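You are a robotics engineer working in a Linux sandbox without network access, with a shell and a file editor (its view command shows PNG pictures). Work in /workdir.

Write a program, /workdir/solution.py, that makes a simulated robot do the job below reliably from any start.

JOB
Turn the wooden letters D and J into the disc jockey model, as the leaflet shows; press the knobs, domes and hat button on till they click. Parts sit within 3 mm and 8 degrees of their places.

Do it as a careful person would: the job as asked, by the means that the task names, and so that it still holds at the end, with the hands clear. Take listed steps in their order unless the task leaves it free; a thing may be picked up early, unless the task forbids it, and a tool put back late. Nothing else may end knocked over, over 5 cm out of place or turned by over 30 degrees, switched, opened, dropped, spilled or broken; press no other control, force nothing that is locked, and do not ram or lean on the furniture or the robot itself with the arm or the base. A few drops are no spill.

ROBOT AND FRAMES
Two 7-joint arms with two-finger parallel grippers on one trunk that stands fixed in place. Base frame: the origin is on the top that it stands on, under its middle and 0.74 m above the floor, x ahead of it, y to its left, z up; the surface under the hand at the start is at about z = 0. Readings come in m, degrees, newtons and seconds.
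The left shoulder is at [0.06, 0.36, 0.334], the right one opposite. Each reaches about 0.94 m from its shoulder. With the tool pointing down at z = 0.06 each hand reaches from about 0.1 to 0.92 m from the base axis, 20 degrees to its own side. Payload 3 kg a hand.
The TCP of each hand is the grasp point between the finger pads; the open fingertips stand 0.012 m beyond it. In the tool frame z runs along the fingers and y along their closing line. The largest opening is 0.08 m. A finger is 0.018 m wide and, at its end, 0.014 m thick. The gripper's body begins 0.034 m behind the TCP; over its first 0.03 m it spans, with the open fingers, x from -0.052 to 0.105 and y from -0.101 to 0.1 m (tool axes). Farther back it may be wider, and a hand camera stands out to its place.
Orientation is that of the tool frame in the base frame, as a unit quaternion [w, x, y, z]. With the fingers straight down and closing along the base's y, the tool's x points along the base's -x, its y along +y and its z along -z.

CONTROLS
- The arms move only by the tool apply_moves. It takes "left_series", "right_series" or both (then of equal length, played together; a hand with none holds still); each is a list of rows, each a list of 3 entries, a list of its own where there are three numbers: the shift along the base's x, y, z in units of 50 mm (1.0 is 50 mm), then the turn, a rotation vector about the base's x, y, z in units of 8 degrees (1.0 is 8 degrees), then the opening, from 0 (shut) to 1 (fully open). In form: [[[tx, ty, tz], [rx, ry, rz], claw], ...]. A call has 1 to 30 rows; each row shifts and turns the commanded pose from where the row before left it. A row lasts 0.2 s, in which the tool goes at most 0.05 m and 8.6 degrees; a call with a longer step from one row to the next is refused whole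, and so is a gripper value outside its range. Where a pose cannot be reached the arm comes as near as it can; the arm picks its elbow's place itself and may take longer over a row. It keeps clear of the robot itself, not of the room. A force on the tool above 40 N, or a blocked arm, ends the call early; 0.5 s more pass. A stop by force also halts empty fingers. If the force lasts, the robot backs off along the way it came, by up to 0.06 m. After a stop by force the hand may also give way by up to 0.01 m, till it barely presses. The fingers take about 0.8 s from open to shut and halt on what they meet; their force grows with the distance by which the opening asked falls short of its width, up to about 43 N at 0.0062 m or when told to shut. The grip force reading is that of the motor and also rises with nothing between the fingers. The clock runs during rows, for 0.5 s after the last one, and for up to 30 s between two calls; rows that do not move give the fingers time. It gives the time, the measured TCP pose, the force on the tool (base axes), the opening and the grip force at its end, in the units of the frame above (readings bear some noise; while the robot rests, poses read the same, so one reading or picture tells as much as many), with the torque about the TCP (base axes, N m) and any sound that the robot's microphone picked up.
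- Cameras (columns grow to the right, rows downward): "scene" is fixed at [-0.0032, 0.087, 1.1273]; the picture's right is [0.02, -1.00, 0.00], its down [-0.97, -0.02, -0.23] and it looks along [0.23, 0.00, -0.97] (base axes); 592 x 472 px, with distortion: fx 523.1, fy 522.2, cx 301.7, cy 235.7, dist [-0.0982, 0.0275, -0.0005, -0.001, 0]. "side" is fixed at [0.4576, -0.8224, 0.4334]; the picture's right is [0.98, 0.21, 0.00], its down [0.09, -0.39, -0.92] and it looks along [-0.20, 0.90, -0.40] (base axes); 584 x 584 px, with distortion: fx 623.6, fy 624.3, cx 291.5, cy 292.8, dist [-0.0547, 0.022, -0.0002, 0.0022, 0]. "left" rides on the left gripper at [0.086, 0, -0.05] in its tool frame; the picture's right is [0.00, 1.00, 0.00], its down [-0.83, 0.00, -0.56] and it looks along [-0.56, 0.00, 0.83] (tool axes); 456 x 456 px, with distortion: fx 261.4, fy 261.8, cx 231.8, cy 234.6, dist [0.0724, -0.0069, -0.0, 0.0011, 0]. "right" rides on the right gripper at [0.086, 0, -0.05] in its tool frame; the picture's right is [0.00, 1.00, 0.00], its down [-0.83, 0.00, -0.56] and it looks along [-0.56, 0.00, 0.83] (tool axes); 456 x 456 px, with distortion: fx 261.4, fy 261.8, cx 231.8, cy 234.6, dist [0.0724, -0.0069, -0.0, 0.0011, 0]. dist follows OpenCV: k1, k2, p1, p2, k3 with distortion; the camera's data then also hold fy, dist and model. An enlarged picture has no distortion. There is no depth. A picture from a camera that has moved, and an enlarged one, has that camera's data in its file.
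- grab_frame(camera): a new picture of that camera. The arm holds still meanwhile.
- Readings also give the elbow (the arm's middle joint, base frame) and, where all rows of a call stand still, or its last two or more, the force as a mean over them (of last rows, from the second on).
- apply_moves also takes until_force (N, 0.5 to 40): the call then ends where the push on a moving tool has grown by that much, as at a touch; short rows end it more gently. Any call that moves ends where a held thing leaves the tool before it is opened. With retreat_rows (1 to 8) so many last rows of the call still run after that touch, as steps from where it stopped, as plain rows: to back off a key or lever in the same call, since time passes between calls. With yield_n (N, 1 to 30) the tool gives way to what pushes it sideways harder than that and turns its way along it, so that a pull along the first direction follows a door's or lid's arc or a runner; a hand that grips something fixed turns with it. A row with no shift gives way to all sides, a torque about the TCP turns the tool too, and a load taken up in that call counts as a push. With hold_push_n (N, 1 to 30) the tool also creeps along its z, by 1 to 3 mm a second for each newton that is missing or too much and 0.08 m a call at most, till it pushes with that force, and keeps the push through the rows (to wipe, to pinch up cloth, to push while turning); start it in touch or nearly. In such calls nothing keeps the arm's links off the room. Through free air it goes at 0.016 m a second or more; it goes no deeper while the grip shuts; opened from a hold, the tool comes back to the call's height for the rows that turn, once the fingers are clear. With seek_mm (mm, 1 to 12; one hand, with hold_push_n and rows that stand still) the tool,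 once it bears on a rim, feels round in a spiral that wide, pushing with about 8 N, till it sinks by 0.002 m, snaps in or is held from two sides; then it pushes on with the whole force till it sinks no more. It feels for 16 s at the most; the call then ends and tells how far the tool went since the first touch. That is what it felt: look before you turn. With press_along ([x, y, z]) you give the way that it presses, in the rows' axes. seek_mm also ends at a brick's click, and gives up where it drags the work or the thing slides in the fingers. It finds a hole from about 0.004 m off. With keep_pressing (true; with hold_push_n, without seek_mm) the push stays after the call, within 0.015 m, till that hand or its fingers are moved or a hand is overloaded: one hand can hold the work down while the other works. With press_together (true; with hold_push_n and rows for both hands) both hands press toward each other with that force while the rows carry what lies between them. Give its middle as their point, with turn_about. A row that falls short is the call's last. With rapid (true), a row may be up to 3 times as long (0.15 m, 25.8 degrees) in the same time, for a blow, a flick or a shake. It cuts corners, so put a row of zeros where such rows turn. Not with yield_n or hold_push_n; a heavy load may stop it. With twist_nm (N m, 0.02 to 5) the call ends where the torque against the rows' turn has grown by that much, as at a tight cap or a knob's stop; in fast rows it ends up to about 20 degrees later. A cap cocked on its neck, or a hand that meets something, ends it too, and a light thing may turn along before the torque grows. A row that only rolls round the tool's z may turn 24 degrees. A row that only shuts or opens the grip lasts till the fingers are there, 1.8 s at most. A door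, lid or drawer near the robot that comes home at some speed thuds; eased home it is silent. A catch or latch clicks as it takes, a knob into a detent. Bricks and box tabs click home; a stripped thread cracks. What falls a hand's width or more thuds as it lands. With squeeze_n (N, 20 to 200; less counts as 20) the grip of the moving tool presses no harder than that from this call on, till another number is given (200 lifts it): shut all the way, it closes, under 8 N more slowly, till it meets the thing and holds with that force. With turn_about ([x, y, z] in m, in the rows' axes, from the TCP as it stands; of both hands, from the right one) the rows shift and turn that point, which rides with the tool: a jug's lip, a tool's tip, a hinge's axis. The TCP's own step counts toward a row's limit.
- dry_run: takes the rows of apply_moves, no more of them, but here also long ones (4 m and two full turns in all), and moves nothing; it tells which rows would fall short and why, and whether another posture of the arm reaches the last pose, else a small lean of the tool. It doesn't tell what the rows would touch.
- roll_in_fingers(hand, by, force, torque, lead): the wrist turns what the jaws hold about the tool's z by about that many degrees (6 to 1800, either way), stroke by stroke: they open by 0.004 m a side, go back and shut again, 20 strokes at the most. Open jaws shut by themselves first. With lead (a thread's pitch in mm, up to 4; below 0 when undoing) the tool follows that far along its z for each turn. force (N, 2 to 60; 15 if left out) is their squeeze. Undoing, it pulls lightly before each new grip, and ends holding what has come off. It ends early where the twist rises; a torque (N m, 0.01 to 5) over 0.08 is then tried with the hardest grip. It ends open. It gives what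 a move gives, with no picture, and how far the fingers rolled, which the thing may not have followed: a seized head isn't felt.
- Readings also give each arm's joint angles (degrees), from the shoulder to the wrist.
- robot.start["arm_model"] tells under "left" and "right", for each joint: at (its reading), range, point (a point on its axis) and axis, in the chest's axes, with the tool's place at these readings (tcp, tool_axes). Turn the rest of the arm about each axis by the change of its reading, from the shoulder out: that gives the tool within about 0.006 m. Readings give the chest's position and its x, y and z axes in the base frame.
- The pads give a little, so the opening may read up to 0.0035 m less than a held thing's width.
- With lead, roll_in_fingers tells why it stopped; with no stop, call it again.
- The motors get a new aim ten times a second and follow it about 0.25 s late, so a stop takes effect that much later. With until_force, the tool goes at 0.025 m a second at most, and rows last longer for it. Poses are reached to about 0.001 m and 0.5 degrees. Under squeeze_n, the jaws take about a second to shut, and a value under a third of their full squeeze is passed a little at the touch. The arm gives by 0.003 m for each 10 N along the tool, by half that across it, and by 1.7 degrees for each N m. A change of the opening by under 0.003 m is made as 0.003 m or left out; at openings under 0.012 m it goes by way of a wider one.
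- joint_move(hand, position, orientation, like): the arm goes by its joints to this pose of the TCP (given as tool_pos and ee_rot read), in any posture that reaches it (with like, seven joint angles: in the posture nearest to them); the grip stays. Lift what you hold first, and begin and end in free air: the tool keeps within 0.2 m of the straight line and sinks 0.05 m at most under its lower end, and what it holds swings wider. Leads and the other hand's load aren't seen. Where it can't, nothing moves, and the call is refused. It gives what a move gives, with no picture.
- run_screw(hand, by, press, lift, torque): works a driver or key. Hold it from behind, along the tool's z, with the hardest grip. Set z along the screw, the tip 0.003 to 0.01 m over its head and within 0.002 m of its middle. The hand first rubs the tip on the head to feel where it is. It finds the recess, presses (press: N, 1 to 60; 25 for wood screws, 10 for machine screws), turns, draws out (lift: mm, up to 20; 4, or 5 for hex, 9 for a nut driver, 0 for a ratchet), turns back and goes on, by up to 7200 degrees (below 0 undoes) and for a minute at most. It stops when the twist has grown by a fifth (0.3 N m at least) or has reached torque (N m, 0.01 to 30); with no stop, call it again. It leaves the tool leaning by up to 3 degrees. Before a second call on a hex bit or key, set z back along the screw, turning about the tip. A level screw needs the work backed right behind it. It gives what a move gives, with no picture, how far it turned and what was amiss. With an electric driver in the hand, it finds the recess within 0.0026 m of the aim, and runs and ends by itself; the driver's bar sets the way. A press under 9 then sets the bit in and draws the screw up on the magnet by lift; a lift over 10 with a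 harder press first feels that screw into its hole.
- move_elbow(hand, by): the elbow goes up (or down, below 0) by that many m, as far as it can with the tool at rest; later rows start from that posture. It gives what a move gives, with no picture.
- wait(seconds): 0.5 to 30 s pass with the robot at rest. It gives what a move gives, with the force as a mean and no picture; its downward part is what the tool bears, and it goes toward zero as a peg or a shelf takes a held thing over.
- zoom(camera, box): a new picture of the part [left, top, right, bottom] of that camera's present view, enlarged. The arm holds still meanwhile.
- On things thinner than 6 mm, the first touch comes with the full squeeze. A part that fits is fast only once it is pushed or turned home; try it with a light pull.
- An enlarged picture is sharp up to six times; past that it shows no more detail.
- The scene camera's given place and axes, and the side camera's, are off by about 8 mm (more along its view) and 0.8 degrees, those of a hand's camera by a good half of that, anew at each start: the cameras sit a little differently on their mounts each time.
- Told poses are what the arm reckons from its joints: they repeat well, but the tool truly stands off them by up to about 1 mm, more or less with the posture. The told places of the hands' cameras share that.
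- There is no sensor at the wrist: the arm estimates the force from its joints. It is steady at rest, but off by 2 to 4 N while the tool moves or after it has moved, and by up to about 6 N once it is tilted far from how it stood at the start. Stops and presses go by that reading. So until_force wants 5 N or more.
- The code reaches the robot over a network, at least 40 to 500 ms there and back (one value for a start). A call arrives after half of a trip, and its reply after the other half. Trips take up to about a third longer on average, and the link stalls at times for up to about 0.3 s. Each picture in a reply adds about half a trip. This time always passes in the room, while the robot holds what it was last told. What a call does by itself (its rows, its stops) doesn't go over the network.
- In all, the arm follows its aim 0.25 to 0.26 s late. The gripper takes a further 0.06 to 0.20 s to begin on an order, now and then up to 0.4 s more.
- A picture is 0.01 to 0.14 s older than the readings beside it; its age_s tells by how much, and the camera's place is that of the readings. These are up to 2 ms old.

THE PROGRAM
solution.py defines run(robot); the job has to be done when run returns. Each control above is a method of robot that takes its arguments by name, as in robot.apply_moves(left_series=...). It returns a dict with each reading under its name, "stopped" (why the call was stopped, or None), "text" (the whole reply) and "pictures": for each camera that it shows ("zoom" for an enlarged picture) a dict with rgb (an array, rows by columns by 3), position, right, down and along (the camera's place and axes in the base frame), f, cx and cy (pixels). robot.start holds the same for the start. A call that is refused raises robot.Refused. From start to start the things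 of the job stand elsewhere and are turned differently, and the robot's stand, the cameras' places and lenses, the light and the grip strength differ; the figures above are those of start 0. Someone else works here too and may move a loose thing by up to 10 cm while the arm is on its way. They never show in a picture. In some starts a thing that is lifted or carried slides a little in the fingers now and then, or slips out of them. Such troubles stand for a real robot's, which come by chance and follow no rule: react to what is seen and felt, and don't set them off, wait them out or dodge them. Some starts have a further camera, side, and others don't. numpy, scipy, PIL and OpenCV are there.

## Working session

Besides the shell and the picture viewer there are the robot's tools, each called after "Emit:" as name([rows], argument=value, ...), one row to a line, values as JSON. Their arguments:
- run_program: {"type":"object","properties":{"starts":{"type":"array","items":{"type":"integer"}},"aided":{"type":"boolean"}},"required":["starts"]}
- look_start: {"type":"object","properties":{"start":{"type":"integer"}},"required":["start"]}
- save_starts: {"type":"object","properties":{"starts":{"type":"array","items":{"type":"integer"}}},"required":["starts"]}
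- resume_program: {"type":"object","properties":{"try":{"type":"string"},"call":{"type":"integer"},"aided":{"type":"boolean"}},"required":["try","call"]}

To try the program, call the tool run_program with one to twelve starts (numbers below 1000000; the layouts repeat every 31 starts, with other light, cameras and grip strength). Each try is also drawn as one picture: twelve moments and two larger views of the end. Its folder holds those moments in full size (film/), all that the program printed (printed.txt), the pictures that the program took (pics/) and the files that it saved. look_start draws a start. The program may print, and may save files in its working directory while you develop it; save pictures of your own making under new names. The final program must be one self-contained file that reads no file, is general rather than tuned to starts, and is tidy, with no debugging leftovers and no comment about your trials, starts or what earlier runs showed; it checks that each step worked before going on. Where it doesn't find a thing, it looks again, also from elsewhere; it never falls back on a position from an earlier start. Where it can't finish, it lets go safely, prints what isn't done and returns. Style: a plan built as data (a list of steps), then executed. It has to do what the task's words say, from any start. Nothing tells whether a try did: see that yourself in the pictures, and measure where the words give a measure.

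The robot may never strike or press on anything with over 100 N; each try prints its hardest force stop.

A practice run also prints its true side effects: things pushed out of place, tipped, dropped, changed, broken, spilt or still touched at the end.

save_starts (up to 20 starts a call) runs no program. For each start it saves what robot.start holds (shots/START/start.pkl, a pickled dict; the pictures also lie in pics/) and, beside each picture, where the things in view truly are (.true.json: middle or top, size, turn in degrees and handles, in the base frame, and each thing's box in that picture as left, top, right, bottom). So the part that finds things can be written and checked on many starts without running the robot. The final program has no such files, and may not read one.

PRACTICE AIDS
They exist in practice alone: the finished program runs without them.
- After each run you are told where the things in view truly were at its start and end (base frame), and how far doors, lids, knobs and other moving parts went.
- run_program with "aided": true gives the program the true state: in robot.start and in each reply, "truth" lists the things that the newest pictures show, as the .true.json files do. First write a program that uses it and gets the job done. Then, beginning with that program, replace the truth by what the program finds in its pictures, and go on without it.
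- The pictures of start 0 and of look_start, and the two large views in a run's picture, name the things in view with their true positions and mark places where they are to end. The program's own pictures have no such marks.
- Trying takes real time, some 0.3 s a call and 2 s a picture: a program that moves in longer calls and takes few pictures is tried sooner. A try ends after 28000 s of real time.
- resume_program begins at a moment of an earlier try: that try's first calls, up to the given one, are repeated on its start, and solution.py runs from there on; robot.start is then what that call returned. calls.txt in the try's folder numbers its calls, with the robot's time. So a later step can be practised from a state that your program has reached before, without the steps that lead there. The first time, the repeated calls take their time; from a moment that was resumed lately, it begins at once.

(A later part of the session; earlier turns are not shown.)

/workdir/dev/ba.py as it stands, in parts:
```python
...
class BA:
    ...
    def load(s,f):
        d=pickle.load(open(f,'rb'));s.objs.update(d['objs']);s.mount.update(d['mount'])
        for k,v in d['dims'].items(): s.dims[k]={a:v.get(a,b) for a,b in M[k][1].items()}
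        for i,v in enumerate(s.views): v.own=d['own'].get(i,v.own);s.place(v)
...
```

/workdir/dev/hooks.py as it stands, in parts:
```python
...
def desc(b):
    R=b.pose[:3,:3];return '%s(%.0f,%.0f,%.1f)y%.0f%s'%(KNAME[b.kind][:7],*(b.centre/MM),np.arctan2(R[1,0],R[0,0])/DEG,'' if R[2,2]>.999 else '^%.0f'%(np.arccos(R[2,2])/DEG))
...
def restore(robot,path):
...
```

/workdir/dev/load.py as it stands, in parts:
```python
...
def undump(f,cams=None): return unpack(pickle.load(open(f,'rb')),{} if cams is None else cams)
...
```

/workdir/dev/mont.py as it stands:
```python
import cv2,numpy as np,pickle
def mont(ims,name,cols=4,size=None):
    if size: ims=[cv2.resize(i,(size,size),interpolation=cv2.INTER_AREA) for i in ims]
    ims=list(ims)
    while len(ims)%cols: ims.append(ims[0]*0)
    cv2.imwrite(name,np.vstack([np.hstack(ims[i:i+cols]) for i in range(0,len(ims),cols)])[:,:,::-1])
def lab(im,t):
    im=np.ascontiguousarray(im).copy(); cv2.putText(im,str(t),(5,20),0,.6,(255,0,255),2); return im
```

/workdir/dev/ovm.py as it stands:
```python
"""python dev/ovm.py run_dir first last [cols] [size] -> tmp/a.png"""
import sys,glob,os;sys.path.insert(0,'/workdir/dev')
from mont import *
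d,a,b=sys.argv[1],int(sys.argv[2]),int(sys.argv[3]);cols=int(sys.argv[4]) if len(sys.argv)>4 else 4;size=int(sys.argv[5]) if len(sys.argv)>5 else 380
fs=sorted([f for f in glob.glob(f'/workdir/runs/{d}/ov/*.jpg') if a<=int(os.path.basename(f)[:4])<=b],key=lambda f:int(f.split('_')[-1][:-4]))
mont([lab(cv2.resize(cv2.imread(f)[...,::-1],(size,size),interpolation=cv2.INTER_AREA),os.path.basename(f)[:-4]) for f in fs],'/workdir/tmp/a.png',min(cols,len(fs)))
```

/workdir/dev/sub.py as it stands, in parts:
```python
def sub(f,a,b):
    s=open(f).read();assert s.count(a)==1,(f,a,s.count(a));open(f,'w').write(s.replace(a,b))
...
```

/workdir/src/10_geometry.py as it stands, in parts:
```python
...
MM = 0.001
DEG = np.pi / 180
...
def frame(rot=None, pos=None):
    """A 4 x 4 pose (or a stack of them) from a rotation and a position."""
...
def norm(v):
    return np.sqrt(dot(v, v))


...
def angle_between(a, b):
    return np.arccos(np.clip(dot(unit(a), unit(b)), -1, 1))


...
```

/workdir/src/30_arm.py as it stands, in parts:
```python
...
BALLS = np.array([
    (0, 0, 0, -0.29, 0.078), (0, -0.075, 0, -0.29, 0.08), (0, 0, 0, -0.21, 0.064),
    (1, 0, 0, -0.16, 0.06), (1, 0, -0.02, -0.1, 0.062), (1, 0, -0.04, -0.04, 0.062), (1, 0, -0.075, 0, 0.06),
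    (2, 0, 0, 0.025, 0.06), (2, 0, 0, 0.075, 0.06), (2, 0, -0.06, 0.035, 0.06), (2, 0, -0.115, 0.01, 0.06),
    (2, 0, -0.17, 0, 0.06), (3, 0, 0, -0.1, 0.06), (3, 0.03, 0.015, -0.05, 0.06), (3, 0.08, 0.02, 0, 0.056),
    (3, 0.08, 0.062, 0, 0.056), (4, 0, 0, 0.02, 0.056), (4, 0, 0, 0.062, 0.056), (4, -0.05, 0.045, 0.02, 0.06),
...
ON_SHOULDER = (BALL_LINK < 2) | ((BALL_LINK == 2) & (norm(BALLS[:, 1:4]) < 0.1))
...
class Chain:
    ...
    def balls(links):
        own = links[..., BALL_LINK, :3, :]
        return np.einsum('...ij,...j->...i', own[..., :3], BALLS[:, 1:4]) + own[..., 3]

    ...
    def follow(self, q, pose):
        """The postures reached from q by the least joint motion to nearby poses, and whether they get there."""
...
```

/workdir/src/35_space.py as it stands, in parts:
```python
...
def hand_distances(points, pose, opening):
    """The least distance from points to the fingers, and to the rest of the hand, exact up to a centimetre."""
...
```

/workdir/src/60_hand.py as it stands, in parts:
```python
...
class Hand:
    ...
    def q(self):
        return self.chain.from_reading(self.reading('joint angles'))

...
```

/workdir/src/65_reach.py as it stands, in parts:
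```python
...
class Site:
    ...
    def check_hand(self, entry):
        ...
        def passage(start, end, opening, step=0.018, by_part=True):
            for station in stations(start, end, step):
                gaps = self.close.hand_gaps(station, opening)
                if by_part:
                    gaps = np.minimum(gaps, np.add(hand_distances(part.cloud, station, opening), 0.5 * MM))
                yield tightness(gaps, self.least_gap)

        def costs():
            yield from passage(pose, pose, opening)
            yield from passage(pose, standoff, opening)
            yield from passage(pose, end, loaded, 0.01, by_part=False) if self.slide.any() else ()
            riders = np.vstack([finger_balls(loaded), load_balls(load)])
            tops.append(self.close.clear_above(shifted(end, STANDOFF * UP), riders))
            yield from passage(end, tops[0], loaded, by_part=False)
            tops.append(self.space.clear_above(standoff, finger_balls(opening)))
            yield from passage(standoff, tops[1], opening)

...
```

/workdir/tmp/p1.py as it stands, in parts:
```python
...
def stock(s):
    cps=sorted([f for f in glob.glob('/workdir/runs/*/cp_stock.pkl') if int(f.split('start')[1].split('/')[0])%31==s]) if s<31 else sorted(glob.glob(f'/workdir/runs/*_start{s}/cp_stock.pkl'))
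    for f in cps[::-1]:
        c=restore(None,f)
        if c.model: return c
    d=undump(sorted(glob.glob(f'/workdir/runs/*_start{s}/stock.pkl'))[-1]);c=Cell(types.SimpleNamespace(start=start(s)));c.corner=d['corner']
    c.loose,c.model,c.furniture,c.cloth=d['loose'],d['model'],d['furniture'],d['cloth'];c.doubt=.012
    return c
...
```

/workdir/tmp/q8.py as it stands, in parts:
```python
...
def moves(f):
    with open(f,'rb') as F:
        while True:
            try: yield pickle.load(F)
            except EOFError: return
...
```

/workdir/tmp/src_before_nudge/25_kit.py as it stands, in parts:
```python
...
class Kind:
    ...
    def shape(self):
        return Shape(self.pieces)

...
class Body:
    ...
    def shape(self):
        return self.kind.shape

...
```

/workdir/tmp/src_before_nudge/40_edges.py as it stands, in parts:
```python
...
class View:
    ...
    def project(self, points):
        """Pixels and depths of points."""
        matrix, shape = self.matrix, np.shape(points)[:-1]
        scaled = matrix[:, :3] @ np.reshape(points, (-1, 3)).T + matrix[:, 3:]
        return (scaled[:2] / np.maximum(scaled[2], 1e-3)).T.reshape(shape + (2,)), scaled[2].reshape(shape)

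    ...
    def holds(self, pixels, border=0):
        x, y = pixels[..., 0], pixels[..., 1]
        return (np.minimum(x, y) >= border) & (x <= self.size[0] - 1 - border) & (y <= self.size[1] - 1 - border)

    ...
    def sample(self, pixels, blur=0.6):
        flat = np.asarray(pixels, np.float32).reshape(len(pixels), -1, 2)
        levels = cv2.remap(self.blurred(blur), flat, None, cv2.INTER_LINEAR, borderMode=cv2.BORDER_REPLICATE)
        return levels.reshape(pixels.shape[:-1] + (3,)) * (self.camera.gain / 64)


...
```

View /workdir/tmp/a.png

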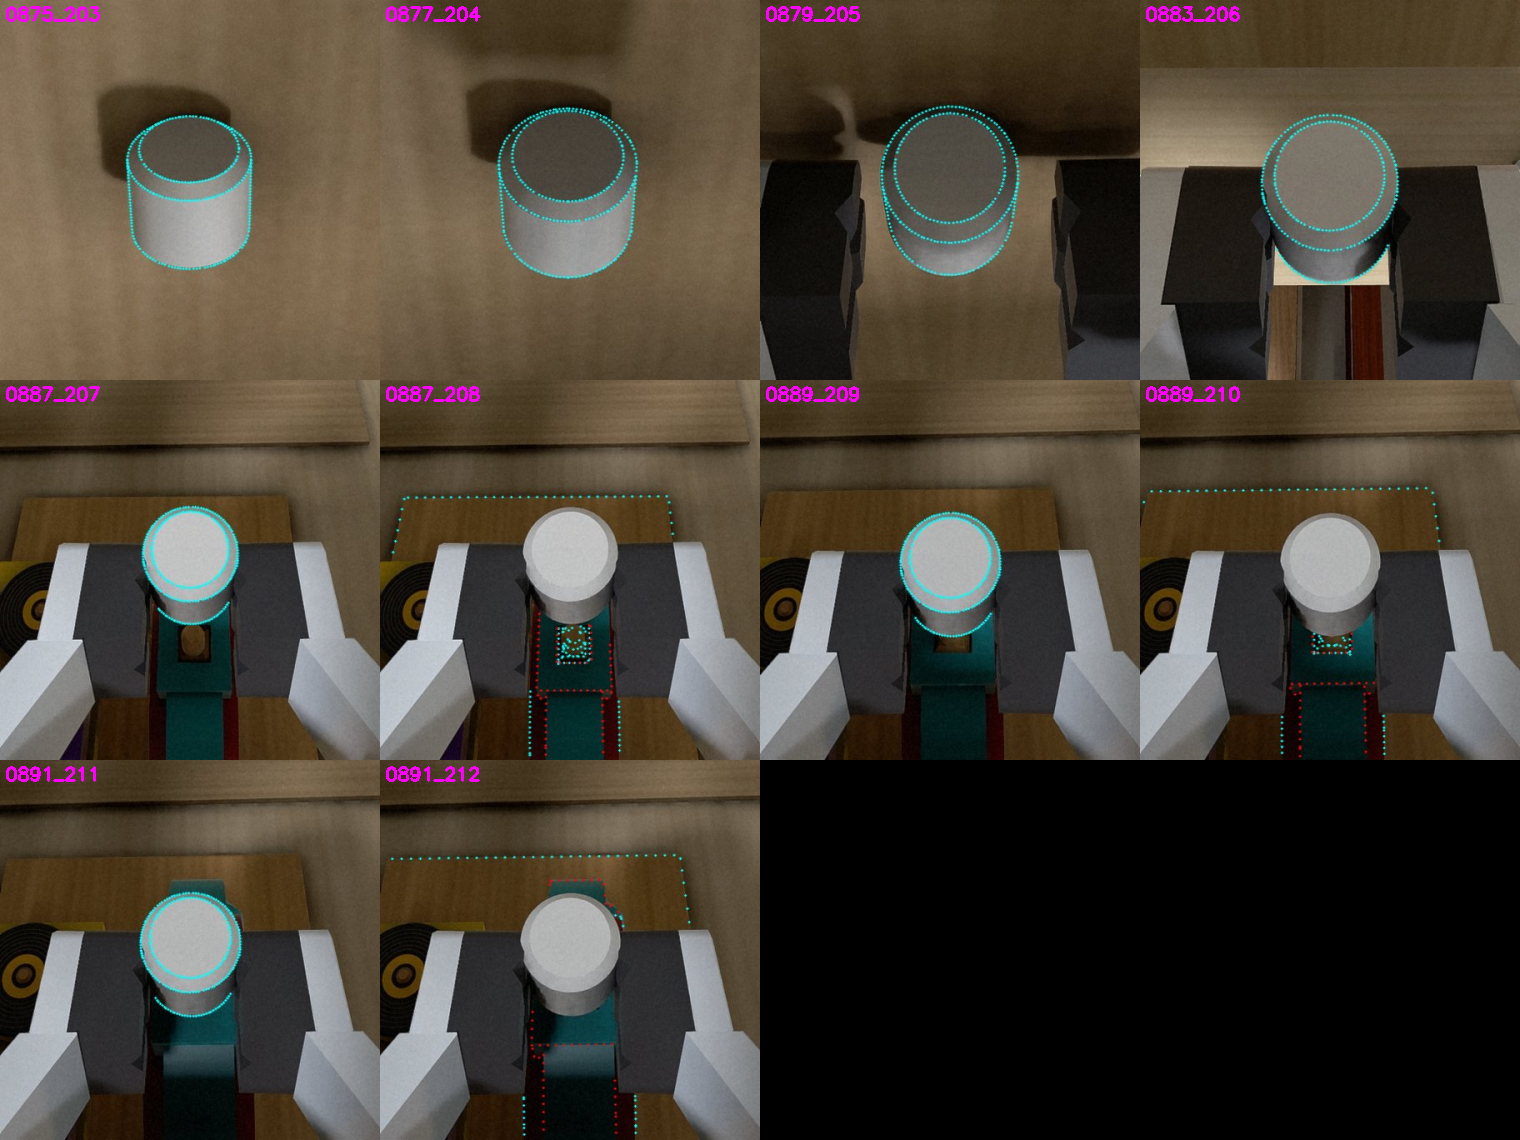

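```bash
cd /workdir; F='s/^\[ *\([0-9]*\)|[ 0-9]*|[ 0-9]*|/[\1|/'; for s in 62 36 48; do echo "--- $s"; sed -n '/== left record 0/,/== right record 0/p' runs/033_start$s/log.txt | grep -E "==|TROUBLE|take|watch|examine|forget" | cut -c1-170 | sed "$F" | head -9; done; echo; sed -n '/== raised arm 0/,/== J head 0/p' runs/033_start48/log.txt | grep -E "==|TROUBLE|take|push|seek" | sed "s/\['head pan.*//" | cut -c1-150 | sed "$F"; grep -h TROUBLE runs/033_start{36,48,51,59,62}/log.txt | cut -d']' -f2 | sort | uniq -c
```

```text
--- 62
[371|199] == left record 0
[371|199] take RECORD(164,525,3.8)y54 left cost 2.92 w 42 lean 45 45 
[383|205]    watch [-0.17 -0.77 -0.44] mm [ 0.1 -0.3 -0.2] deg share 1.00 last 1.00 of 140 sd [0.31 0.31 0.36]
[388|207]    watch [-0.14 -1.   -0.48] mm [ 0.3 -0.6 -0.9] deg share 1.00 last 1.00 of 141 sd [0.22 0.22 0.25]
[390|209]    watch [-0.13 -0.99 -0.48] mm [ 0.2 -0.7 -2.2] deg share 0.64 last 0.09 of 185 sd [0.19 0.19 0.23]
[390|209] TROUBLE left record Setback('the part is not where it was') 
[390|209] == left record 1
[410|220]    examine RECORD(224,528,3.8)y-33 views 3 share 0.90 colour 0.71 rival 0.69
[410|220] take RECORD(224,528,3.8)y-33 left cost 2.15 w 42 lean 30 30 
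--- 36
[277|168] == left record 0
[277|168] take RECORD(551,494,3.4)y118 left cost 2.04 w 42 lean 15 15 
[287|173]    watch [ 0.67 -0.07 -1.17] mm [-0.9  1.3  0.8] deg share 0.88 last 0.88 of 188 sd [0.36 0.3  0.4 ]
[291|175]    watch [ 0.67 -0.08 -1.16] mm [-1.   1.4  1.3] deg share 0.49 last 0.05 of 169 sd [0.35 0.26 0.35]
[291|175] TROUBLE left record Setback('the part is not where it was') 
[291|175] == left record 1
[309|183]    examine RECORD(522,546,3.9)y-117 views 3 share 0.92 colour 0.68 rival 0.80
[317|188]    examine RECORD(522,546,3.7)y-159 views 5 share 0.91 colour 0.74 rival 0.80
[317|188] take RECORD(522,546,3.7)y-159 left cost 1.75 w 42 lean 15 15 
--- 48
[318|183] == left record 0
[318|183] take RECORD(437,465,10.2)y175 left cost 2.83 w 42 lean 15 15 
[328|188]    watch [ 0.36  0.87 -0.7 ] mm [-0.4  1.4  1. ] deg share 0.89 last 0.89 of 187 sd [0.36 0.3  0.39]
[332|190]    watch [ 0.46  0.9  -0.57] mm [-0.5  1.3  1.6] deg share 0.60 last 0.24 of 169 sd [0.33 0.23 0.31]
[332|190] TROUBLE left record Setback('the part is not where it was') 
[332|190] == left record 1
[350|199]    examine RECORD(390,532,10.7)y-115 views 3 share 0.95 colour 0.89 rival 0.74
[350|199] take RECORD(390,532,10.7)y-115 left cost 2.12 w 42 lean 15 15 
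[357|203]    watch [ 0.36  0.15 -0.71] mm [ 0.3  0.3 -1.2] deg share 0.99 last 0.99 of 194 sd [0.31 0.3  0.38]

[726|453] == raised arm 0
[726|453] take RAISED_(366,97,9.0)y-29^90 right cost 10.37 w 13 lean 4 4 aside
[788|473]    push 5 True [ 0.19 -0.1  -0.34] mm [ 0.2 -0.1 -0.1] deg [1.3 1.6 1.7] []
[793|476] == raised arm 1
[808|482] take RAISED_(358,-34,14.8)y19^90 right cost 6.63 w 10 lean 45 29 aside
[858|499]    push 5 True [ 0.27 -0.03  0.13] mm [-0.1  0.2  0.1] deg [3.  1.7 0.7] []
[863|502] == raised arm 2
[874|508] take RAISED_(356,-40,25.4)y-163^20 right cost 1.39 w 18 lean 5 15 
[902|529]    push 9 True [-0.03  0.39  8.35] mm [-0.1 -0.1 -0.1] deg [ 3.1  1.3 -0.3] []
[905|530]    push 18 True [-0.2   0.5   3.84] mm [ 0.4 -0.6 -0. ] deg [ 2.2  1.4 -0.5] []
[922|531]    seek [0.98 0.79 3.45] mm [ 0.1 -0.2  0.5] deg ['the right tool went since the first touch: [0.0011, -0.0002, -0.0002]']
[922|531] TROUBLE raised arm Setback('the part does not go home') 
[922|531] == raised arm 3
[951|550]    push 9 True [-0.23  0.08  3.6 ] mm [0.4 0.2 0.2] deg [ 1.  -0.3  0.6] []
[953|551]    push 18 True [-0.5  0.6  3.2] mm [-0.1 -0.4 -0.1] deg [ 1.5 -0.2  3.1] []
[970|552]    seek [0.57 1.97 3.4 ] mm [ 0.2 -0.1  1.5] deg ['the right tool went since the first touch: [0.0005, 0.0011, 0.0]']
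[970|552] TROUBLE raised arm Setback('the part does not go home') 
[970|552] == raised arm 4
[995|567]    push 5 True [-0.05 -0.06  0.32] mm [ 0.1 -0.1  0.2] deg [1.5 1.6 0.1] []
[1000|570] == raised arm 5
[1014|577] take RAISED_(300,-22,25.5)y-60^20 right cost 1.27 w 10 lean 19 2 
[1044|598]    push 9 True [-1.22  0.07 -0.67] mm [ 0.4 -0.2  0.1] deg [1.2 1.8 0.8] []
[1048|602] == J head 0
      1  TROUBLE desk top NoWay('the left arm finds no way there') 
      1  TROUBLE desk top NoWay('the part or the model has shifted') 
      1  TROUBLE desk top Setback('a part has slipped out of the left hand') 
      7  TROUBLE front knob NoWay('the right arm finds no way there') 
      6  TROUBLE hat button Setback('the part does not go home') 
      2  TROUBLE headphones Setback('the part does not go home') 
      3  TROUBLE left record Setback('the part is not where it was') 
      1  TROUBLE left speaker Setback('the model is not where it was') 
      1  TROUBLE mixer NoWay('the left arm finds no way there') 
      1  TROUBLE mixer Setback('the model is not where it was') 
      2  TROUBLE raised arm Setback('the part does not go home') 
      1  TROUBLE raised arm Setback('there is no way to take the part') 
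      2  TROUBLE right speaker Setback('the model is not where it was') 
```

```bash
cd /workdir; cat > /tmp/ed.py <<'E'
from sub import *
sub('src/65_reach.py',"""            yield from passage(pose, standoff, opening)
            yield from passage(pose, end, loaded, 0.01, by_part=False) if self.slide.any() else ()
""","""            yield from passage(pose, end, loaded, 0.01, by_part=False)
            yield from passage(pose, standoff, opening)
""")
E
PYTHONPATH=dev python /tmp/ed.py; cat src/57_hull.py; sed -n 1,75p src/40_edges.py; cat dev/off.py
```

```text
# ----------------------------------------------------------------------------
# Finding painted things
# ----------------------------------------------------------------------------

class Sight:
    """A view read for paints, with what is known already screened out."""
    STRIDE = 4

    def __init__(self, view, bodies, corner):
        self.view = view
        columns, rows = (np.arange(0, size, self.STRIDE) + 1.5 for size in view.size)
        rays = view.rays(np.stack(np.meshgrid(columns, rows), -1).reshape(-1, 2))
        cover, colour = np.full(len(rays), np.inf), np.full(len(rays), UNSEEN)
        for body in in_the_way(bodies + view.riders, view.eye, rays):
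            depth, _, colours = trace_body(body, view.eye, rays)
            colour = np.where(depth < cover, colours if body.kind.pinches or body.kind.colour == WOOD else BACKDROP, colour)
            cover = np.minimum(cover, depth)
        centres, radii = np.float32(view.balls[:, :3] - view.eye), np.float32(view.balls[:, 3:])
        along = centres @ np.float32(unit(rays)).T
        hit = along > np.sqrt(np.maximum(dot(centres, centres)[:, None] - (radii + 0.012) ** 2, 0))
        arm = np.where(hit, along - radii / 2, np.inf).min(0, initial=np.inf) / norm(rays)
        colour[arm < cover], cover = BACKDROP, np.minimum(cover, arm)
        ground = corner - view.eye + rays * view.eye[2] / np.minimum(rays[:, 2:], -1e-3)
        colour[np.isinf(cover) & np.any((ground[:, :2] < 0.005) | (ground[:, :2] > TABLE - 0.005), 1)] = BACKDROP
        self.cover = ndimage.minimum_filter(np.float32(cover).reshape(len(rows), -1), 3)
        colour = ndimage.minimum_filter(np.uint8(colour).reshape(len(rows), -1), 3)
        colour = colour.repeat(self.STRIDE, 0).repeat(self.STRIDE, 1)[:view.size[1], :view.size[0]]
        self.labels = view.labels.copy()
        self.labels[(view.labels == colour) & (colour != WOOD)] = UNSEEN
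        self.labels[(colour == BACKDROP) & np.isin(view.labels, (WHITE, BLACK))] = BACKDROP

    def labels_at(self, points):
        pixels, depth = self.view.project(points)
        inside = self.view.holds(pixels) & (depth > 0.03)
        x, y = np.round(pixels[inside]).astype(int).T
        labels = np.full(len(points), UNSEEN)
        labels[inside] = np.where(depth[inside] < self.cover[y // self.STRIDE, x // self.STRIDE], self.labels[y, x], UNSEEN)
        return labels


@dataclass(eq=False)
class Blob:
    """A lump of space that shows one paint from every side."""
    colour: int
    points: np.ndarray
    volume: float

    @property
    def centre(self):
        return self.points.mean(0)

    def may_be(self, kind):
        if self.colour == COLOUR_INDEX.get(kind.label):
            return 0.03 < self.volume / kind.volume < 1
        return kind.colour == self.colour and 0.2 < self.volume / kind.volume < 15


def solid_paints(sights, points):
    """For each point of a box-shaped grid, the paint that the views agree on; wood where they don't."""
    votes = np.zeros((UNSEEN + 1, len(points)), np.uint8)
    ends = box_corners(points[None, [0, -1]])
    for sight in sights:
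        pixels, depth = sight.view.project(ends)
        if depth.min() < 0.03 or np.all((pixels.max(0) > 0) & (pixels.min(0) < sight.view.size)):
            alive = np.nonzero(votes[WOOD] < 3)[0]
            votes[sight.labels_at(points[alive]), alive] += 1
    paint, count = votes[:WOOD].argmax(0), votes[:WOOD].max(0)
    against = votes[WOOD] + votes[BACKDROP] * (paint < WHITE)
    return np.uint8(np.where((count >= 2) & (against <= count // 3) & (2 * count >= votes[:WOOD].sum(0)), paint, WOOD))


def find_blobs(sights, low, high, step):
    origin = np.asarray(low) + step / 2
    paints = np.full(np.ceil((high - origin) / step).astype(int), WOOD, np.uint8)
    for i, j in itertools.product(range(0, paints.shape[0], 40), range(0, paints.shape[1], 40)):
        tile = paints[i:i + 40, j:j + 40]
        tile.flat = solid_paints(sights, origin + step * (np.argwhere(tile == WOOD) + (i, j, 0)))
    blobs = []
    for colour in np.unique(paints[paints != WOOD]):
        lumps = ndimage.label(paints == colour, np.ones((3, 3, 3)))[0]
        for index, box in enumerate(ndimage.find_objects(lumps), 1):
            cells = np.argwhere(lumps[box] == index) + [side.start for side in box]
            blobs.append(Blob(int(colour), origin + step * cells, len(cells) * step ** 3))
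    return sorted(blobs, key=lambda blob: -blob.volume)

# ----------------------------------------------------------------------------
# Pictures, and fitting shapes to their edges
# ----------------------------------------------------------------------------

class Camera:
    """What has been learnt of a camera: how it truly sits on its mount, how sure that is, and its colour cast."""

    def __init__(self):
        self.correction = np.eye(4)
        self.covariance = np.diag([6 * MM] * 3 + [0.6 * DEG] * 3) ** 2
        self.gain = np.ones(3, np.float32)


class View:
    """A picture without distortion, with the pose of its camera and the robot's bodies that may show in it."""

    def __init__(self, picture, camera, riders=(), balls=np.zeros((0, 4))):
        self.raw, self.camera, self.riders, self.balls = picture['rgb'], camera, list(riders), balls
        self.size = np.array(self.raw.shape[1::-1])
        self.focal = np.array([picture['f'], picture.get('fy', picture['f'])])
        self.middle = np.array([picture['cx'], picture['cy']])
        u, _, vt = np.linalg.svd(np.transpose([picture['right'], picture['down'], picture['along']]))
        self.told = frame(u @ vt, picture['position'])

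    @property
    def pose(self):
        return self.told @ self.camera.correction

    @property
    def tool(self):
        return self.told @ inverse(CAMERA_MOUNT)

    @property
    def rgb(self):
        return self.raw * self.camera.gain

    @property
    def eye(self):
        return self.pose[:3, 3]

    @cached_property
    def labels(self):
        return paint_labels(cv2.GaussianBlur(self.rgb, (0, 0), 0.8), 0.14 * self.focal[0] / self.eye[2])

    @property
    def matrix(self):
        """The 3 x 4 matrix that takes points to pixels times their depth."""
        pose = self.pose
        optics = np.array([[self.focal[0], 0, self.middle[0]], [0, self.focal[1], self.middle[1]], [0, 0, 1]])
        return optics @ pose[:3, :3].T @ np.c_[np.eye(3), -pose[:3, 3]]

    def project(self, points):
        """Pixels and depths of points."""
        matrix, shape = self.matrix, np.shape(points)[:-1]
        scaled = matrix[:, :3] @ np.reshape(points, (-1, 3)).T + matrix[:, 3:]
        return (scaled[:2] / np.maximum(scaled[2], 1e-3)).T.reshape(shape + (2,)), scaled[2].reshape(shape)

    def rays(self, pixels):
        """Rays through pixels, scaled to a depth of one."""
        back = np.linalg.inv(self.matrix[:, :3])
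        return pixels @ back[:, :2].T + back[:, 2]

    def holds(self, pixels, border=0):
        x, y = pixels[..., 0], pixels[..., 1]
        return (np.minimum(x, y) >= border) & (x <= self.size[0] - 1 - border) & (y <= self.size[1] - 1 - border)

    @lru_cache(maxsize=32)
    def blurred(self, blur):
        return cv2.GaussianBlur(self.raw.astype(np.uint16) * 64, (0, 0), blur)

    def sample(self, pixels, blur=0.6):
        flat = np.asarray(pixels, np.float32).reshape(len(pixels), -1, 2)
        levels = cv2.remap(self.blurred(blur), flat, None, cv2.INTER_LINEAR, borderMode=cv2.BORDER_REPLICATE)
        return levels.reshape(pixels.shape[:-1] + (3,)) * (self.camera.gain / 64)
"""offline helper: from off import *  (all of src + hooks)"""
import sys;sys.path.insert(0,'/workdir/dev')
import load
from load import *
_s=open('/workdir/dev/hooks.py').read().replace("KINDS={k:v for k,v in globals().items() if isinstance(v,Kind)}","")
exec(_s,vars(load))
from load import *
```

```bash
cd /workdir; ls runs/*/stock.pkl | tr '\n' ' '; cat > tmp/c1.py <<'E'
import sys;sys.path.insert(0,'dev');sys.path.insert(0,'tmp')
from off import *
from mont import *
ims=[]
for f in sys.argv[1:]:
    d=undump(f);cl=d['cloth'];V=d['views'];c=cl.mean(0)
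    g=np.stack(np.meshgrid(np.arange(-.17,.17,.001),np.arange(-.17,.17,.001),indexing='ij'),-1);g=np.concatenate([g+c[:2],np.zeros(g.shape[:2]+(1,))],-1)
    V=[v for v in V if v.holds(v.project(cl)[0]).mean()>.1]
    zs=np.arange(0,.07,.002);S=[]
    for z in zs:
        p=g+[0,0,z];A=[];M=[]
        for v in V:
            px,dep=v.project(p);m=v.holds(px)&(dep>.05);a=v.sample(px).mean(-1)
            mu=cv2.GaussianBlur(a,(0,0),4);sd=np.sqrt(cv2.GaussianBlur((a-mu)**2,(0,0),4)+2);A.append((a-mu)/sd*m);M.append(m)
        A=np.array(A);n=np.sum(M,0);S.append(cv2.GaussianBlur(np.float32((A.sum(0)**2-(A**2).sum(0))/np.maximum(n*(n-1),1)),(0,0),4))
    S=np.array(S);H=zs[S.argmax(0)]
    top=np.zeros(H.shape);ij=np.clip(((cl[:,:2]-c[:2]+.17)/.001).astype(int),0,339);np.maximum.at(top,tuple(ij.T),cl[:,2]);top=cv2.dilate(top,np.ones((4,4)))
    col=lambda h:cv2.applyColorMap(np.uint8(np.clip(h/.06,0,1)*255),cv2.COLORMAP_JET)[...,::-1]
    v=max(V,key=lambda v:v.holds(v.project(cl)[0]).mean())
    ims+=[np.uint8(v.sample(v.project(g+[0,0,.02])[0]).clip(0,255))[::-1,::-1],col(H*(top>0))[::-1,::-1],col(top)[::-1,::-1]]
    dist=ndimage.distance_transform_edt(ndimage.binary_fill_holes(top>0))
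    print(f,len(V),c.round(3),[(k,int(np.percentile(H[(dist>k)&(dist<=k+8)],90)/MM),int(np.percentile(top[(dist>k)&(dist<=k+8)],50)/MM)) for k in range(0,70,8)])
mont([np.ascontiguousarray(i) for i in ims],'tmp/a.png',3)
E
python tmp/c1.py $(ls runs/029_start{12,1,24}/stock.pkl)
```

```text
runs/010_start4/stock.pkl runs/011_start12/stock.pkl runs/011_start13/stock.pkl runs/011_start14/stock.pkl runs/011_start21/stock.pkl runs/011_start27/stock.pkl runs/011_start3/stock.pkl runs/011_start7/stock.pkl runs/011_start8/stock.pkl runs/012_start0/stock.pkl runs/012_start1/stock.pkl runs/012_start10/stock.pkl runs/012_start11/stock.pkl runs/012_start2/stock.pkl runs/012_start5/stock.pkl runs/012_start6/stock.pkl runs/012_start9/stock.pkl runs/028_start15/stock.pkl runs/028_start16/stock.pkl runs/028_start17/stock.pkl runs/028_start18/stock.pkl runs/028_start19/stock.pkl runs/028_start20/stock.pkl runs/028_start22/stock.pkl runs/028_start23/stock.pkl runs/029_start1/stock.pkl runs/029_start12/stock.pkl runs/029_start24/stock.pkl runs/029_start25/stock.pkl runs/029_start26/stock.pkl runs/029_start28/stock.pkl runs/029_start29/stock.pkl runs/029_start30/stock.pkl runs/029_start5/stock.pkl runs/029_start1/stock.pkl 7 [ 0.365 -0.722  0.021] [(0, 48, 18), (8, 50, 38), (16, 52, 42), (24, 58, 42), (32, 60, 42), (40, 62, 42), (48, 64, 42), (56, 64, 42), (64, 64, 42)]
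runs/029_start12/stock.pkl 6 [ 0.315 -0.473  0.021] [(0, 58, 18), (8, 58, 34), (16, 58, 42), (24, 62, 42), (32, 62, 42), (40, 64, 42), (48, 64, 42), (56, 66, 42), (64, 66, 42)]
runs/029_start24/stock.pkl 6 [ 0.365 -0.621  0.021] [(0, 54, 26), (8, 54, 42), (16, 58, 42), (24, 60, 42), (32, 62, 42), (40, 64, 42), (48, 66, 42), (56, 66, 42), (64, 66, 42)]
```

View /workdir/tmp/a.png

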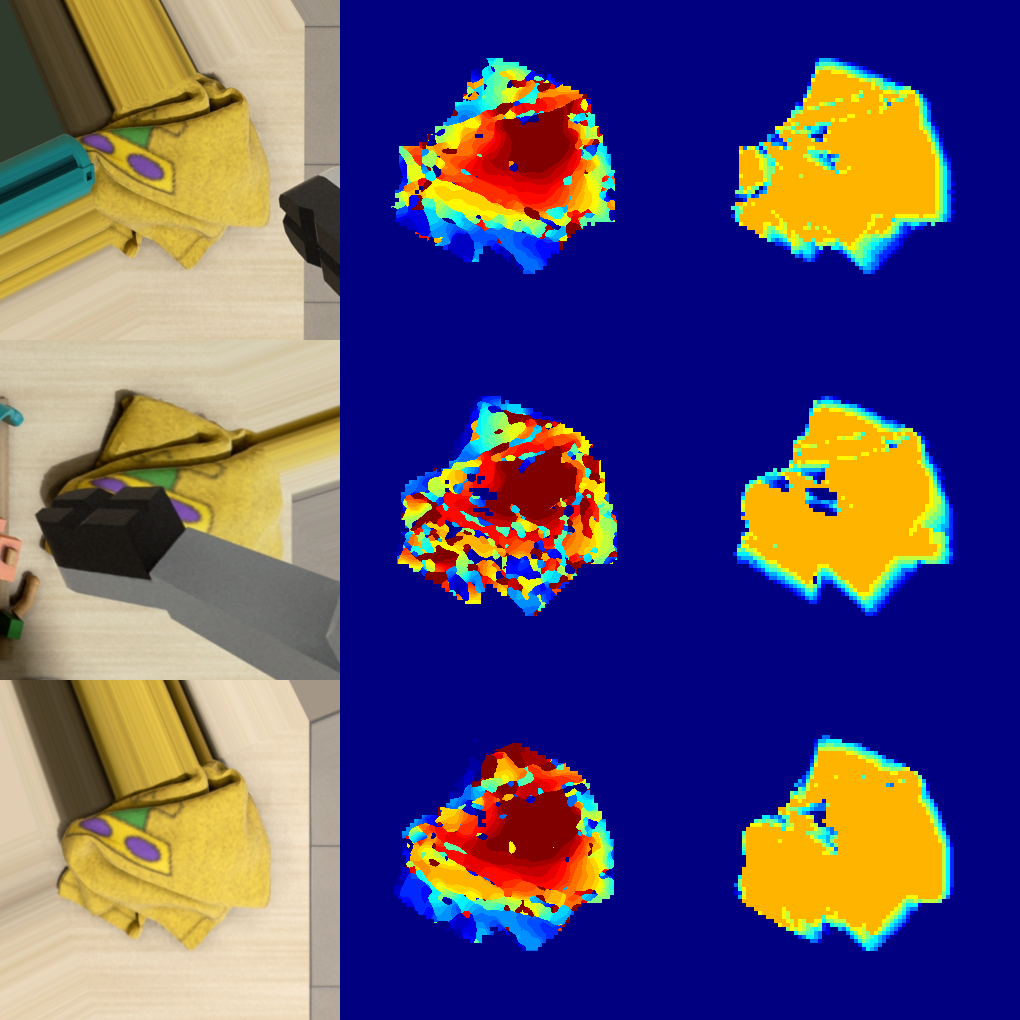

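```bash
cd /workdir; F='s/^\[ *\([0-9]*\)|[ 0-9]*|[ 0-9]*|/[\1|/'; grep -B8 -A6 "met something" runs/033_start70/log.txt | grep -v -E "refused|dry" | cut -c1-170 | sed "$F"; python - <<'E'
import sys;sys.path.insert(0,'tmp')
from p1 import *
c=stock(70);print(c.cloth.mean(0),c.cloth.min(0),c.cloth.max(0));print([desc(b) for b in c.loose]);print([desc(b) for b in c.furniture+c.model])
E
```

```text
[1017|508]    load [ 0.01 -0.03  0.1 ] mm [-0.   0.2  0.1] deg firm 0.95 slid 0.95 got 0.95 of 320
[1017|508]    watch [-0.    0.04 -0.37] mm [-0.1  0.5 -0. ] deg share 0.92 last 0.89 of 202 sd [0.26 0.18 0.29]
[1020|510]    push 9 True [-0.13  0.14  1.48] mm [-0.3 -0.2  0.1] deg [0.4 2.5 1.3] []
[1024|514]    verify shirt [ 0.32 -0.19  0.42] mm [-0.  -0.   0.1] deg views 1 share 0.95 of 347 colour 0.85 rival 0.00
[1024|514] == reaching arm 0
[1024|514] take REACHIN(140,-125,6.2)y15 left cost 3.50 w 10 lean 15 15 
[1048|525]    watch [0.3  0.41 0.5 ] mm [ 0.1  0.5 -0.4] deg share 0.98 last 0.98 of 140 sd [0.31 0.37 0.49]
[1051|527]    watch [0.32 0.6  0.71] mm [ 0.2  0.4 -0.4] deg share 0.98 last 0.98 of 129 sd [0.22 0.25 0.29]
[1053|528] TROUBLE reaching arm Setback('the left hand met something') 
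[1053|528] == reaching arm 1
[1057|531] review [ 0.138 -0.137  0.   ]
[1084|545]    examine REACHIN(140,-125,6.6)y15 views 3 share 0.91 colour 0.93 rival 0.22
[1084|545] take REACHIN(140,-125,6.6)y15 right cost 3.66 w 10 lean 30 30 
[1099|551]    watch [-0.28  0.44 -0.35] mm [-0.1  0.9 -0.5] deg share 0.98 last 0.98 of 127 sd [0.31 0.35 0.64]
[1102|553]    watch [-0.07  0.57 -0.33] mm [-0.2  1.1 -0.4] deg share 0.95 last 0.95 of 89 sd [0.22 0.25 0.44]
[ 0.365 -0.323  0.021] [ 0.262 -0.428  0.002] [ 0.478 -0.2    0.042]
['HAT(297,-30,28.2)y-97', 'HEAD(188,152,31.0)y-163', 'KNOB(433,497,13.3)y-4', 'KNOB(431,427,14.0)y-95', 'DESK(305,551,14.4)y90', 'RECORD(196,340,5.0)y31^3', 'RECORD(411,619,10.4)y-175', 'SHIRT(258,-77,29.9)y-89', 'RAISED_(87,115,8.6)y-82^89', 'REACHIN(140,-125,6.2)y15', 'HEADPHO(381,-214,28.4)y-23^56', 'TROUSER(535,-97,11.7)y95^91', 'MIXER(191,633,14.8)y-100^9', 'DOME(283,416,19.0)y146', 'DOME(373,479,19.1)y150', 'LEG(371,539,37.0)y176', 'LEG(400,686,30.7)y-33', 'BUTTON(333,57,9.8)y-10^29', 'SPEAKER(569,529,35.1)y-124', 'SPEAKER(265,706,35.0)y69']
['LEAFLET(621,227,131.1)y-0', 'BOARD(340,509,3.0)y-0', 'PEG_BOA(357,-70,40.0)y1', 'STAGE(317,242,14.2)y-88']
```

```bash
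cd /workdir; grep -i -E "force|side effect|pushed|tipped|dropped|touch" runs/033_start70/printed.txt | head; grep -n "def \|moves.pkl" dev/hooks.py; python - <<'E'
import pickle,numpy as np
m=pickle.load(open('runs/033_start70/moves.pkl','rb'));print(type(m),len(m) if hasattr(m,'__len__') else '');print(m[0] if isinstance(m,list) else m)
E
sed -n 524,530p runs/033_start70/calls.txt; python dev/ovm.py 033_start70 524 530 4 420
```

```text
8:def pack(o):
15:def unbody(o):
18:def dump(name,**kw): pickle.dump(pack(kw),open(name+'.pkl','wb'))
21:def say(*a):
24:def desc(b):
26:def diff(a,b,axes=np.eye(3)):
29:def init(self,robot): _init(self,robot);CELL[:]=[self]
32:def call(self,name,**kw):
33:    def note(ok):
34:        if name=='joint_move': pickle.dump(dict(kw,ok=ok,before=before,after={h.side:h.q for h in self.hands},opening={h.side:h.opening for h in self.hands},t=self.reply['time']),open('moves.pkl','ab'))
41:def checkpoint(c,name):
45:def restore(robot,path):
57:def keep(view,bodies,others):
66:def sounds(c): return [l for l in c.reply['text'].split('\n') if not l.startswith(('left','right','chest','time','stopped'))]
67:def resumed(robot):
<class 'dict'> 9
{'hand': 'right', 'position': [0.5249377006954039, -0.48926107833466237, 0.4317200501427282], 'orientation': [0.025478604233529864, 0.3225326729562159, 0.9461703301350234, -0.009231574849970623], 'like': [-17.750000000000004, -15.98591731740587, 2.4, 121.95775195221759, -0.6, 71.16337638953414, 22.4], 'ok': True, 'before': {'left': array([ 0.47996554, -0.36826447, -0.03490659, -2.66860843, -0.01745329,
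        2.30034395,  0.45727626]), 'right': array([ 0.68940505,  0.19198622,  0.0837758 , -2.00712864, -0.02094395,
        2.19911486,  0.7819075 ])}, 'after': {'left': array([ 0.47996554, -0.3700098 , -0.03490659, -2.66860843, -0.01745329,
        2.30034395,  0.45727626]), 'right': array([-0.286234  , -0.27576202,  0.02268928, -2.12581103, -0.01570796,
        1.89891823,  0.39095375])}, 'opening': {'left': 0.0799, 'right': 0.0799}, 't': 12.2}
524 1047.8 s dry_run
525 1047.9 s zoom
526 1051.0 s apply_moves
527 1051.1 s zoom
528 1052.9 s apply_moves
529 1053.9 s apply_moves
530 1054.9 s apply_moves
```

View /workdir/tmp/a.png

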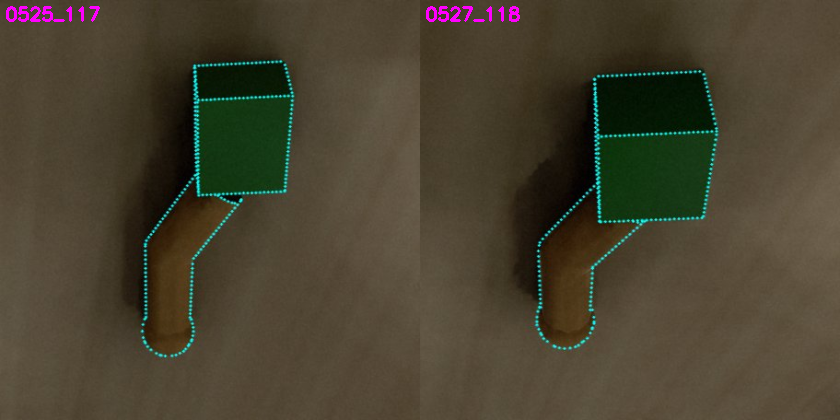

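```bash
cd /workdir; sed -n 1,30p src/55_room.py; python - <<'E'
import sys;sys.path.insert(0,'tmp')
from p1 import *
c=restore(None,'runs/033_start70/cp_s9.pkl')
d=undump('runs/033_start70/ov/0527_118.pkl');v=d['view'];T=v.tool;print(T.round(3))
f=open('runs/033_start70/moves.pkl','rb');M=[]
while True:
    try: M.append(pickle.load(f))
    except EOFError: break
m=[m for m in M if m['t']<1050][-1];q=m['after']['left'];h=c.hands[0];print(m['t'],q.round(2))
for dz in (0,.02,.04):
    P=T@frame(pos=dz*Z);q=h.chain.follow(q[None],P)[0][0];q=h.chain.follow(q[None],P)[0][0];B=h.balls(q)
    for b in c.bodies:
        if norm(b.centre-P[:3,3])<.6:
            g=cKDTree(b.cloud).query(B[:,:3])[0]-B[:,3];g[ON_SHOULDER]=9;hd=hand_distances(b.cloud,P,.018)
            if g.min()<.03 or min(hd)<.01: print(dz,desc(b),'ball',BALLS[g.argmin()],(g.min()/MM).round(),np.round(hd,4))
    g=cKDTree(c.cloth).query(B[:,:3])[0]-B[:,3];print('cloth',BALLS[g.argmin()],g.min().round(3),B[g.argmin()].round(3))
E
```

```text
# ----------------------------------------------------------------------------
# The room
# ----------------------------------------------------------------------------

TABLE = np.array([0.8, 1.4])
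TRUNK = Kind(painted('black', lathe([(50, 0), (50, 80)]), block((-100, 75), (-30, 30), (80, 108)),
                     *limb([(0, 0, 100), (-200, 0, 900)], 24)))
FOOT = Kind(painted('white', lathe([(74, 0), (74, 15), (60, 130)]), np.vstack([block((-155, -10), (-98, 98), (0, 18)), slab(90, 130, (0, 18))])))
LEAFLET = Kind(painted('white', block((0, 200), (-210, 210), (0, 4)), prism([(0, 4), (5, 4), (165, 259), (161, 262)], 420),
                       prism([(130, 200), (180, 4), (190, 4), (136, 208)], 330)))
LEAFLET_FROM_CORNER = np.array([-0.211, -0.7, 0])
BOARD = Kind(painted('wood', slab(270, 240, (0, 6))))
PEG_BOARD = Kind(BOARD.pieces + painted('wood', *(slab(width, depth, (6, top)) + (x, y, 0) for x, y, width, depth, top in (
    (92, -42, 16, 16, 72), (92, -42, 8, 8, 80), (92, 79, 8, 14, 16), (-25, 89, 7, 7, 16), (-62, -96, 7, 7, 16)))))
MAP_STEP = 0.003


def warmth(rgb):
    return np.log((rgb[..., 0] + 8) / (rgb[..., 2] + 8))


def find_corner(views, guess=(0.72, 0.75), reach=(0.22, 0.35)):
    """The table's far left corner, from where its warm wood gives way to the pale walls and the leaflet."""
    pairs = []
    for step in (0.012, 0.025):
        pairs += [((-step, y, 0), (step, y, 0)) for y in np.arange(-1.38, 0, 0.03) if abs(y + 0.7) > 0.3]
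        pairs += [((x, -step, 0), (x, step, 0)) for x in np.arange(-0.7, 0, 0.03)]
        slope = np.array([0.16, 0, 0.26])
        pairs += [LEAFLET_FROM_CORNER + y * Y + [-step * X, step / 2 * unit(slope)] for y in np.arange(-0.2, 0.21, 0.02)]
[[-0.194  0.98   0.053  0.134]
 [ 0.947  0.201 -0.251 -0.131]
 [-0.257  0.001 -0.967  0.054]
 [ 0.     0.     0.     1.   ]]
1047.7 [-1.53  0.22  0.1  -2.57  0.    3.05 -0.08]
0 TRUNK(-74,0,452.9)y0 ball [ 8.     0.093  0.    -0.06   0.022] 16.0 [0.01 0.01]
cloth [ 8.     0.     0.084 -0.052  0.026] 0.139 [ 0.214 -0.101  0.104  0.026]
0.02 TRUNK(-74,0,452.9)y0 ball [ 8.     0.093  0.    -0.06   0.022] 19.0 [0.01 0.01]
cloth [ 8.     0.     0.084 -0.052  0.026] 0.128 [ 0.215 -0.106  0.085  0.026]
0.04 TRUNK(-74,0,452.9)y0 ball [ 8.     0.058  0.    -0.122  0.032] 19.0 [0.01 0.01]
0.04 REACHIN(140,-125,6.2)y15 ball [ 8.     0.     0.    -0.052  0.026] 29.0 [0.003 0.01 ]
cloth [ 8.     0.     0.084 -0.052  0.026] 0.12 [ 0.216 -0.111  0.066  0.026]
```

```bash
cd /workdir; python - <<'E'
import sys;sys.path.insert(0,'tmp')
from p1 import *
from mont import *
import json
ims=[]
for f in sorted(glob.glob('runs/033_start70/pics/*_zoom.json'),key=lambda f:int(os.path.basename(f).split('_')[0])):
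    n=int(os.path.basename(f).split('_')[0]);d=json.load(open(f))
    if 560<=n<=620 and len(ims)<8: ims.append(lab(cv2.resize(cv2.imread(f[:-4]+'png')[...,::-1],(400,400),interpolation=cv2.INTER_AREA),'%d %s'%(n,np.round(d['position'],2))))
mont(ims,'tmp/a.png',4)
E
```

```text
(no output)
```

View /workdir/tmp/a.png

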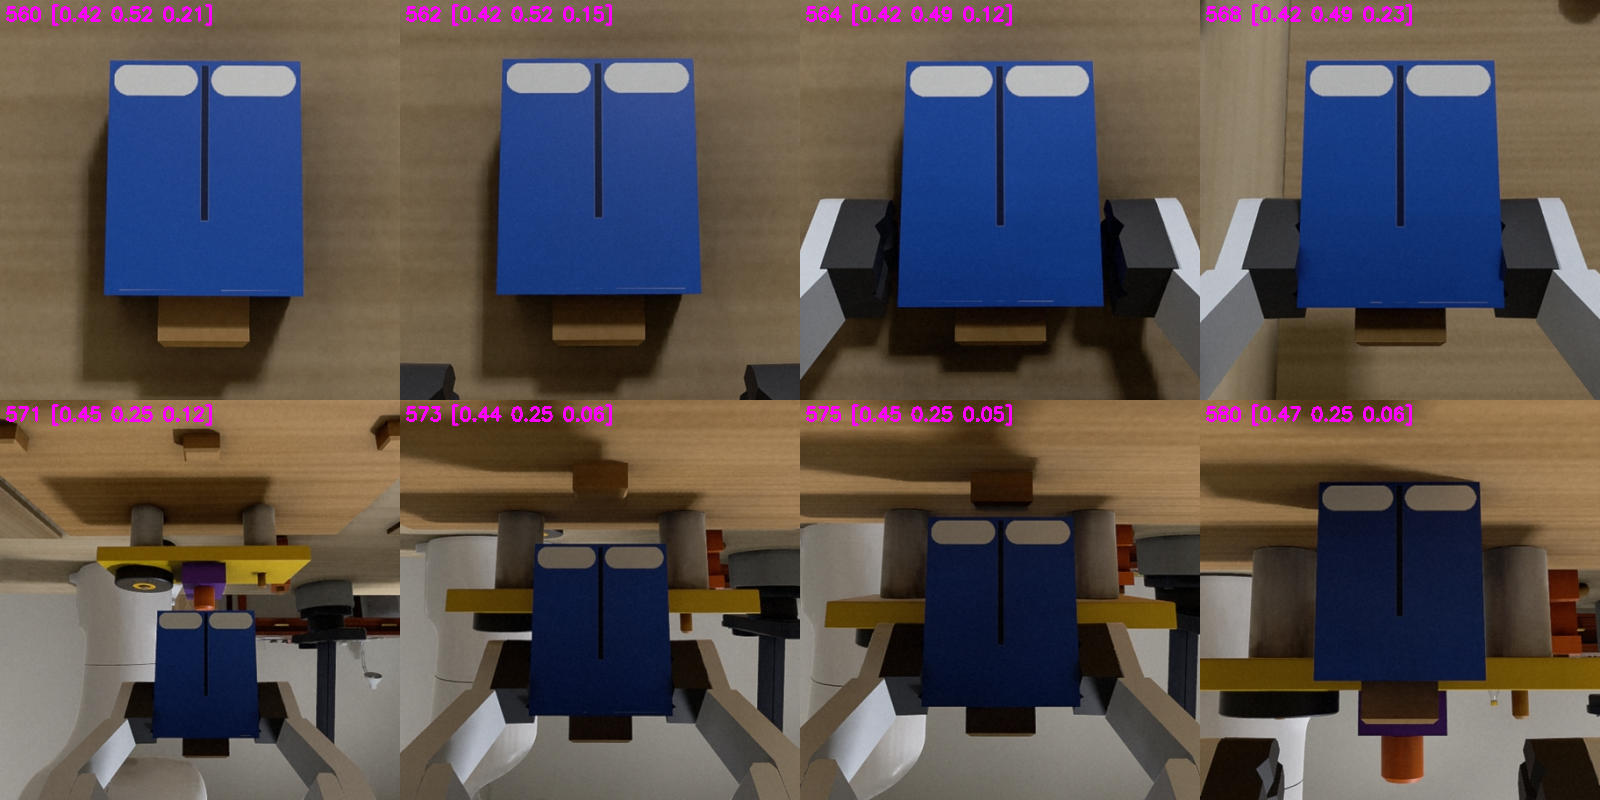

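```bash
cd /workdir; cat > tmp/v1.py <<'E'
"""v1.py RUN x,y [n] : pictures that look at a place"""
import sys;sys.path.insert(0,'tmp')
from p1 import *
from mont import *
import json
ims=[];p=np.r_[np.array(eval(sys.argv[2]))*MM,0];lo=int(sys.argv[3]) if len(sys.argv)>3 else 0
for f in sorted(glob.glob(f'runs/{sys.argv[1]}/pics/*_zoom.json'),key=lambda f:int(os.path.basename(f).split('_')[0])):
    n=int(os.path.basename(f).split('_')[0]);d=json.load(open(f));e=np.array(d['position'])
    if n>=lo and angle_between(np.array(d['along']),p-e)<10*DEG and norm(p-e)>.25 and len(ims)<6: ims.append(lab(cv2.resize(cv2.imread(f[:-4]+'png')[...,::-1],(500,500),interpolation=cv2.INTER_AREA),'%d %s'%(n,np.round(e,2))))
mont(ims,'tmp/a.png',3)
E
python tmp/v1.py 033_start70 138,-137 580
```

```text
(no output)
```

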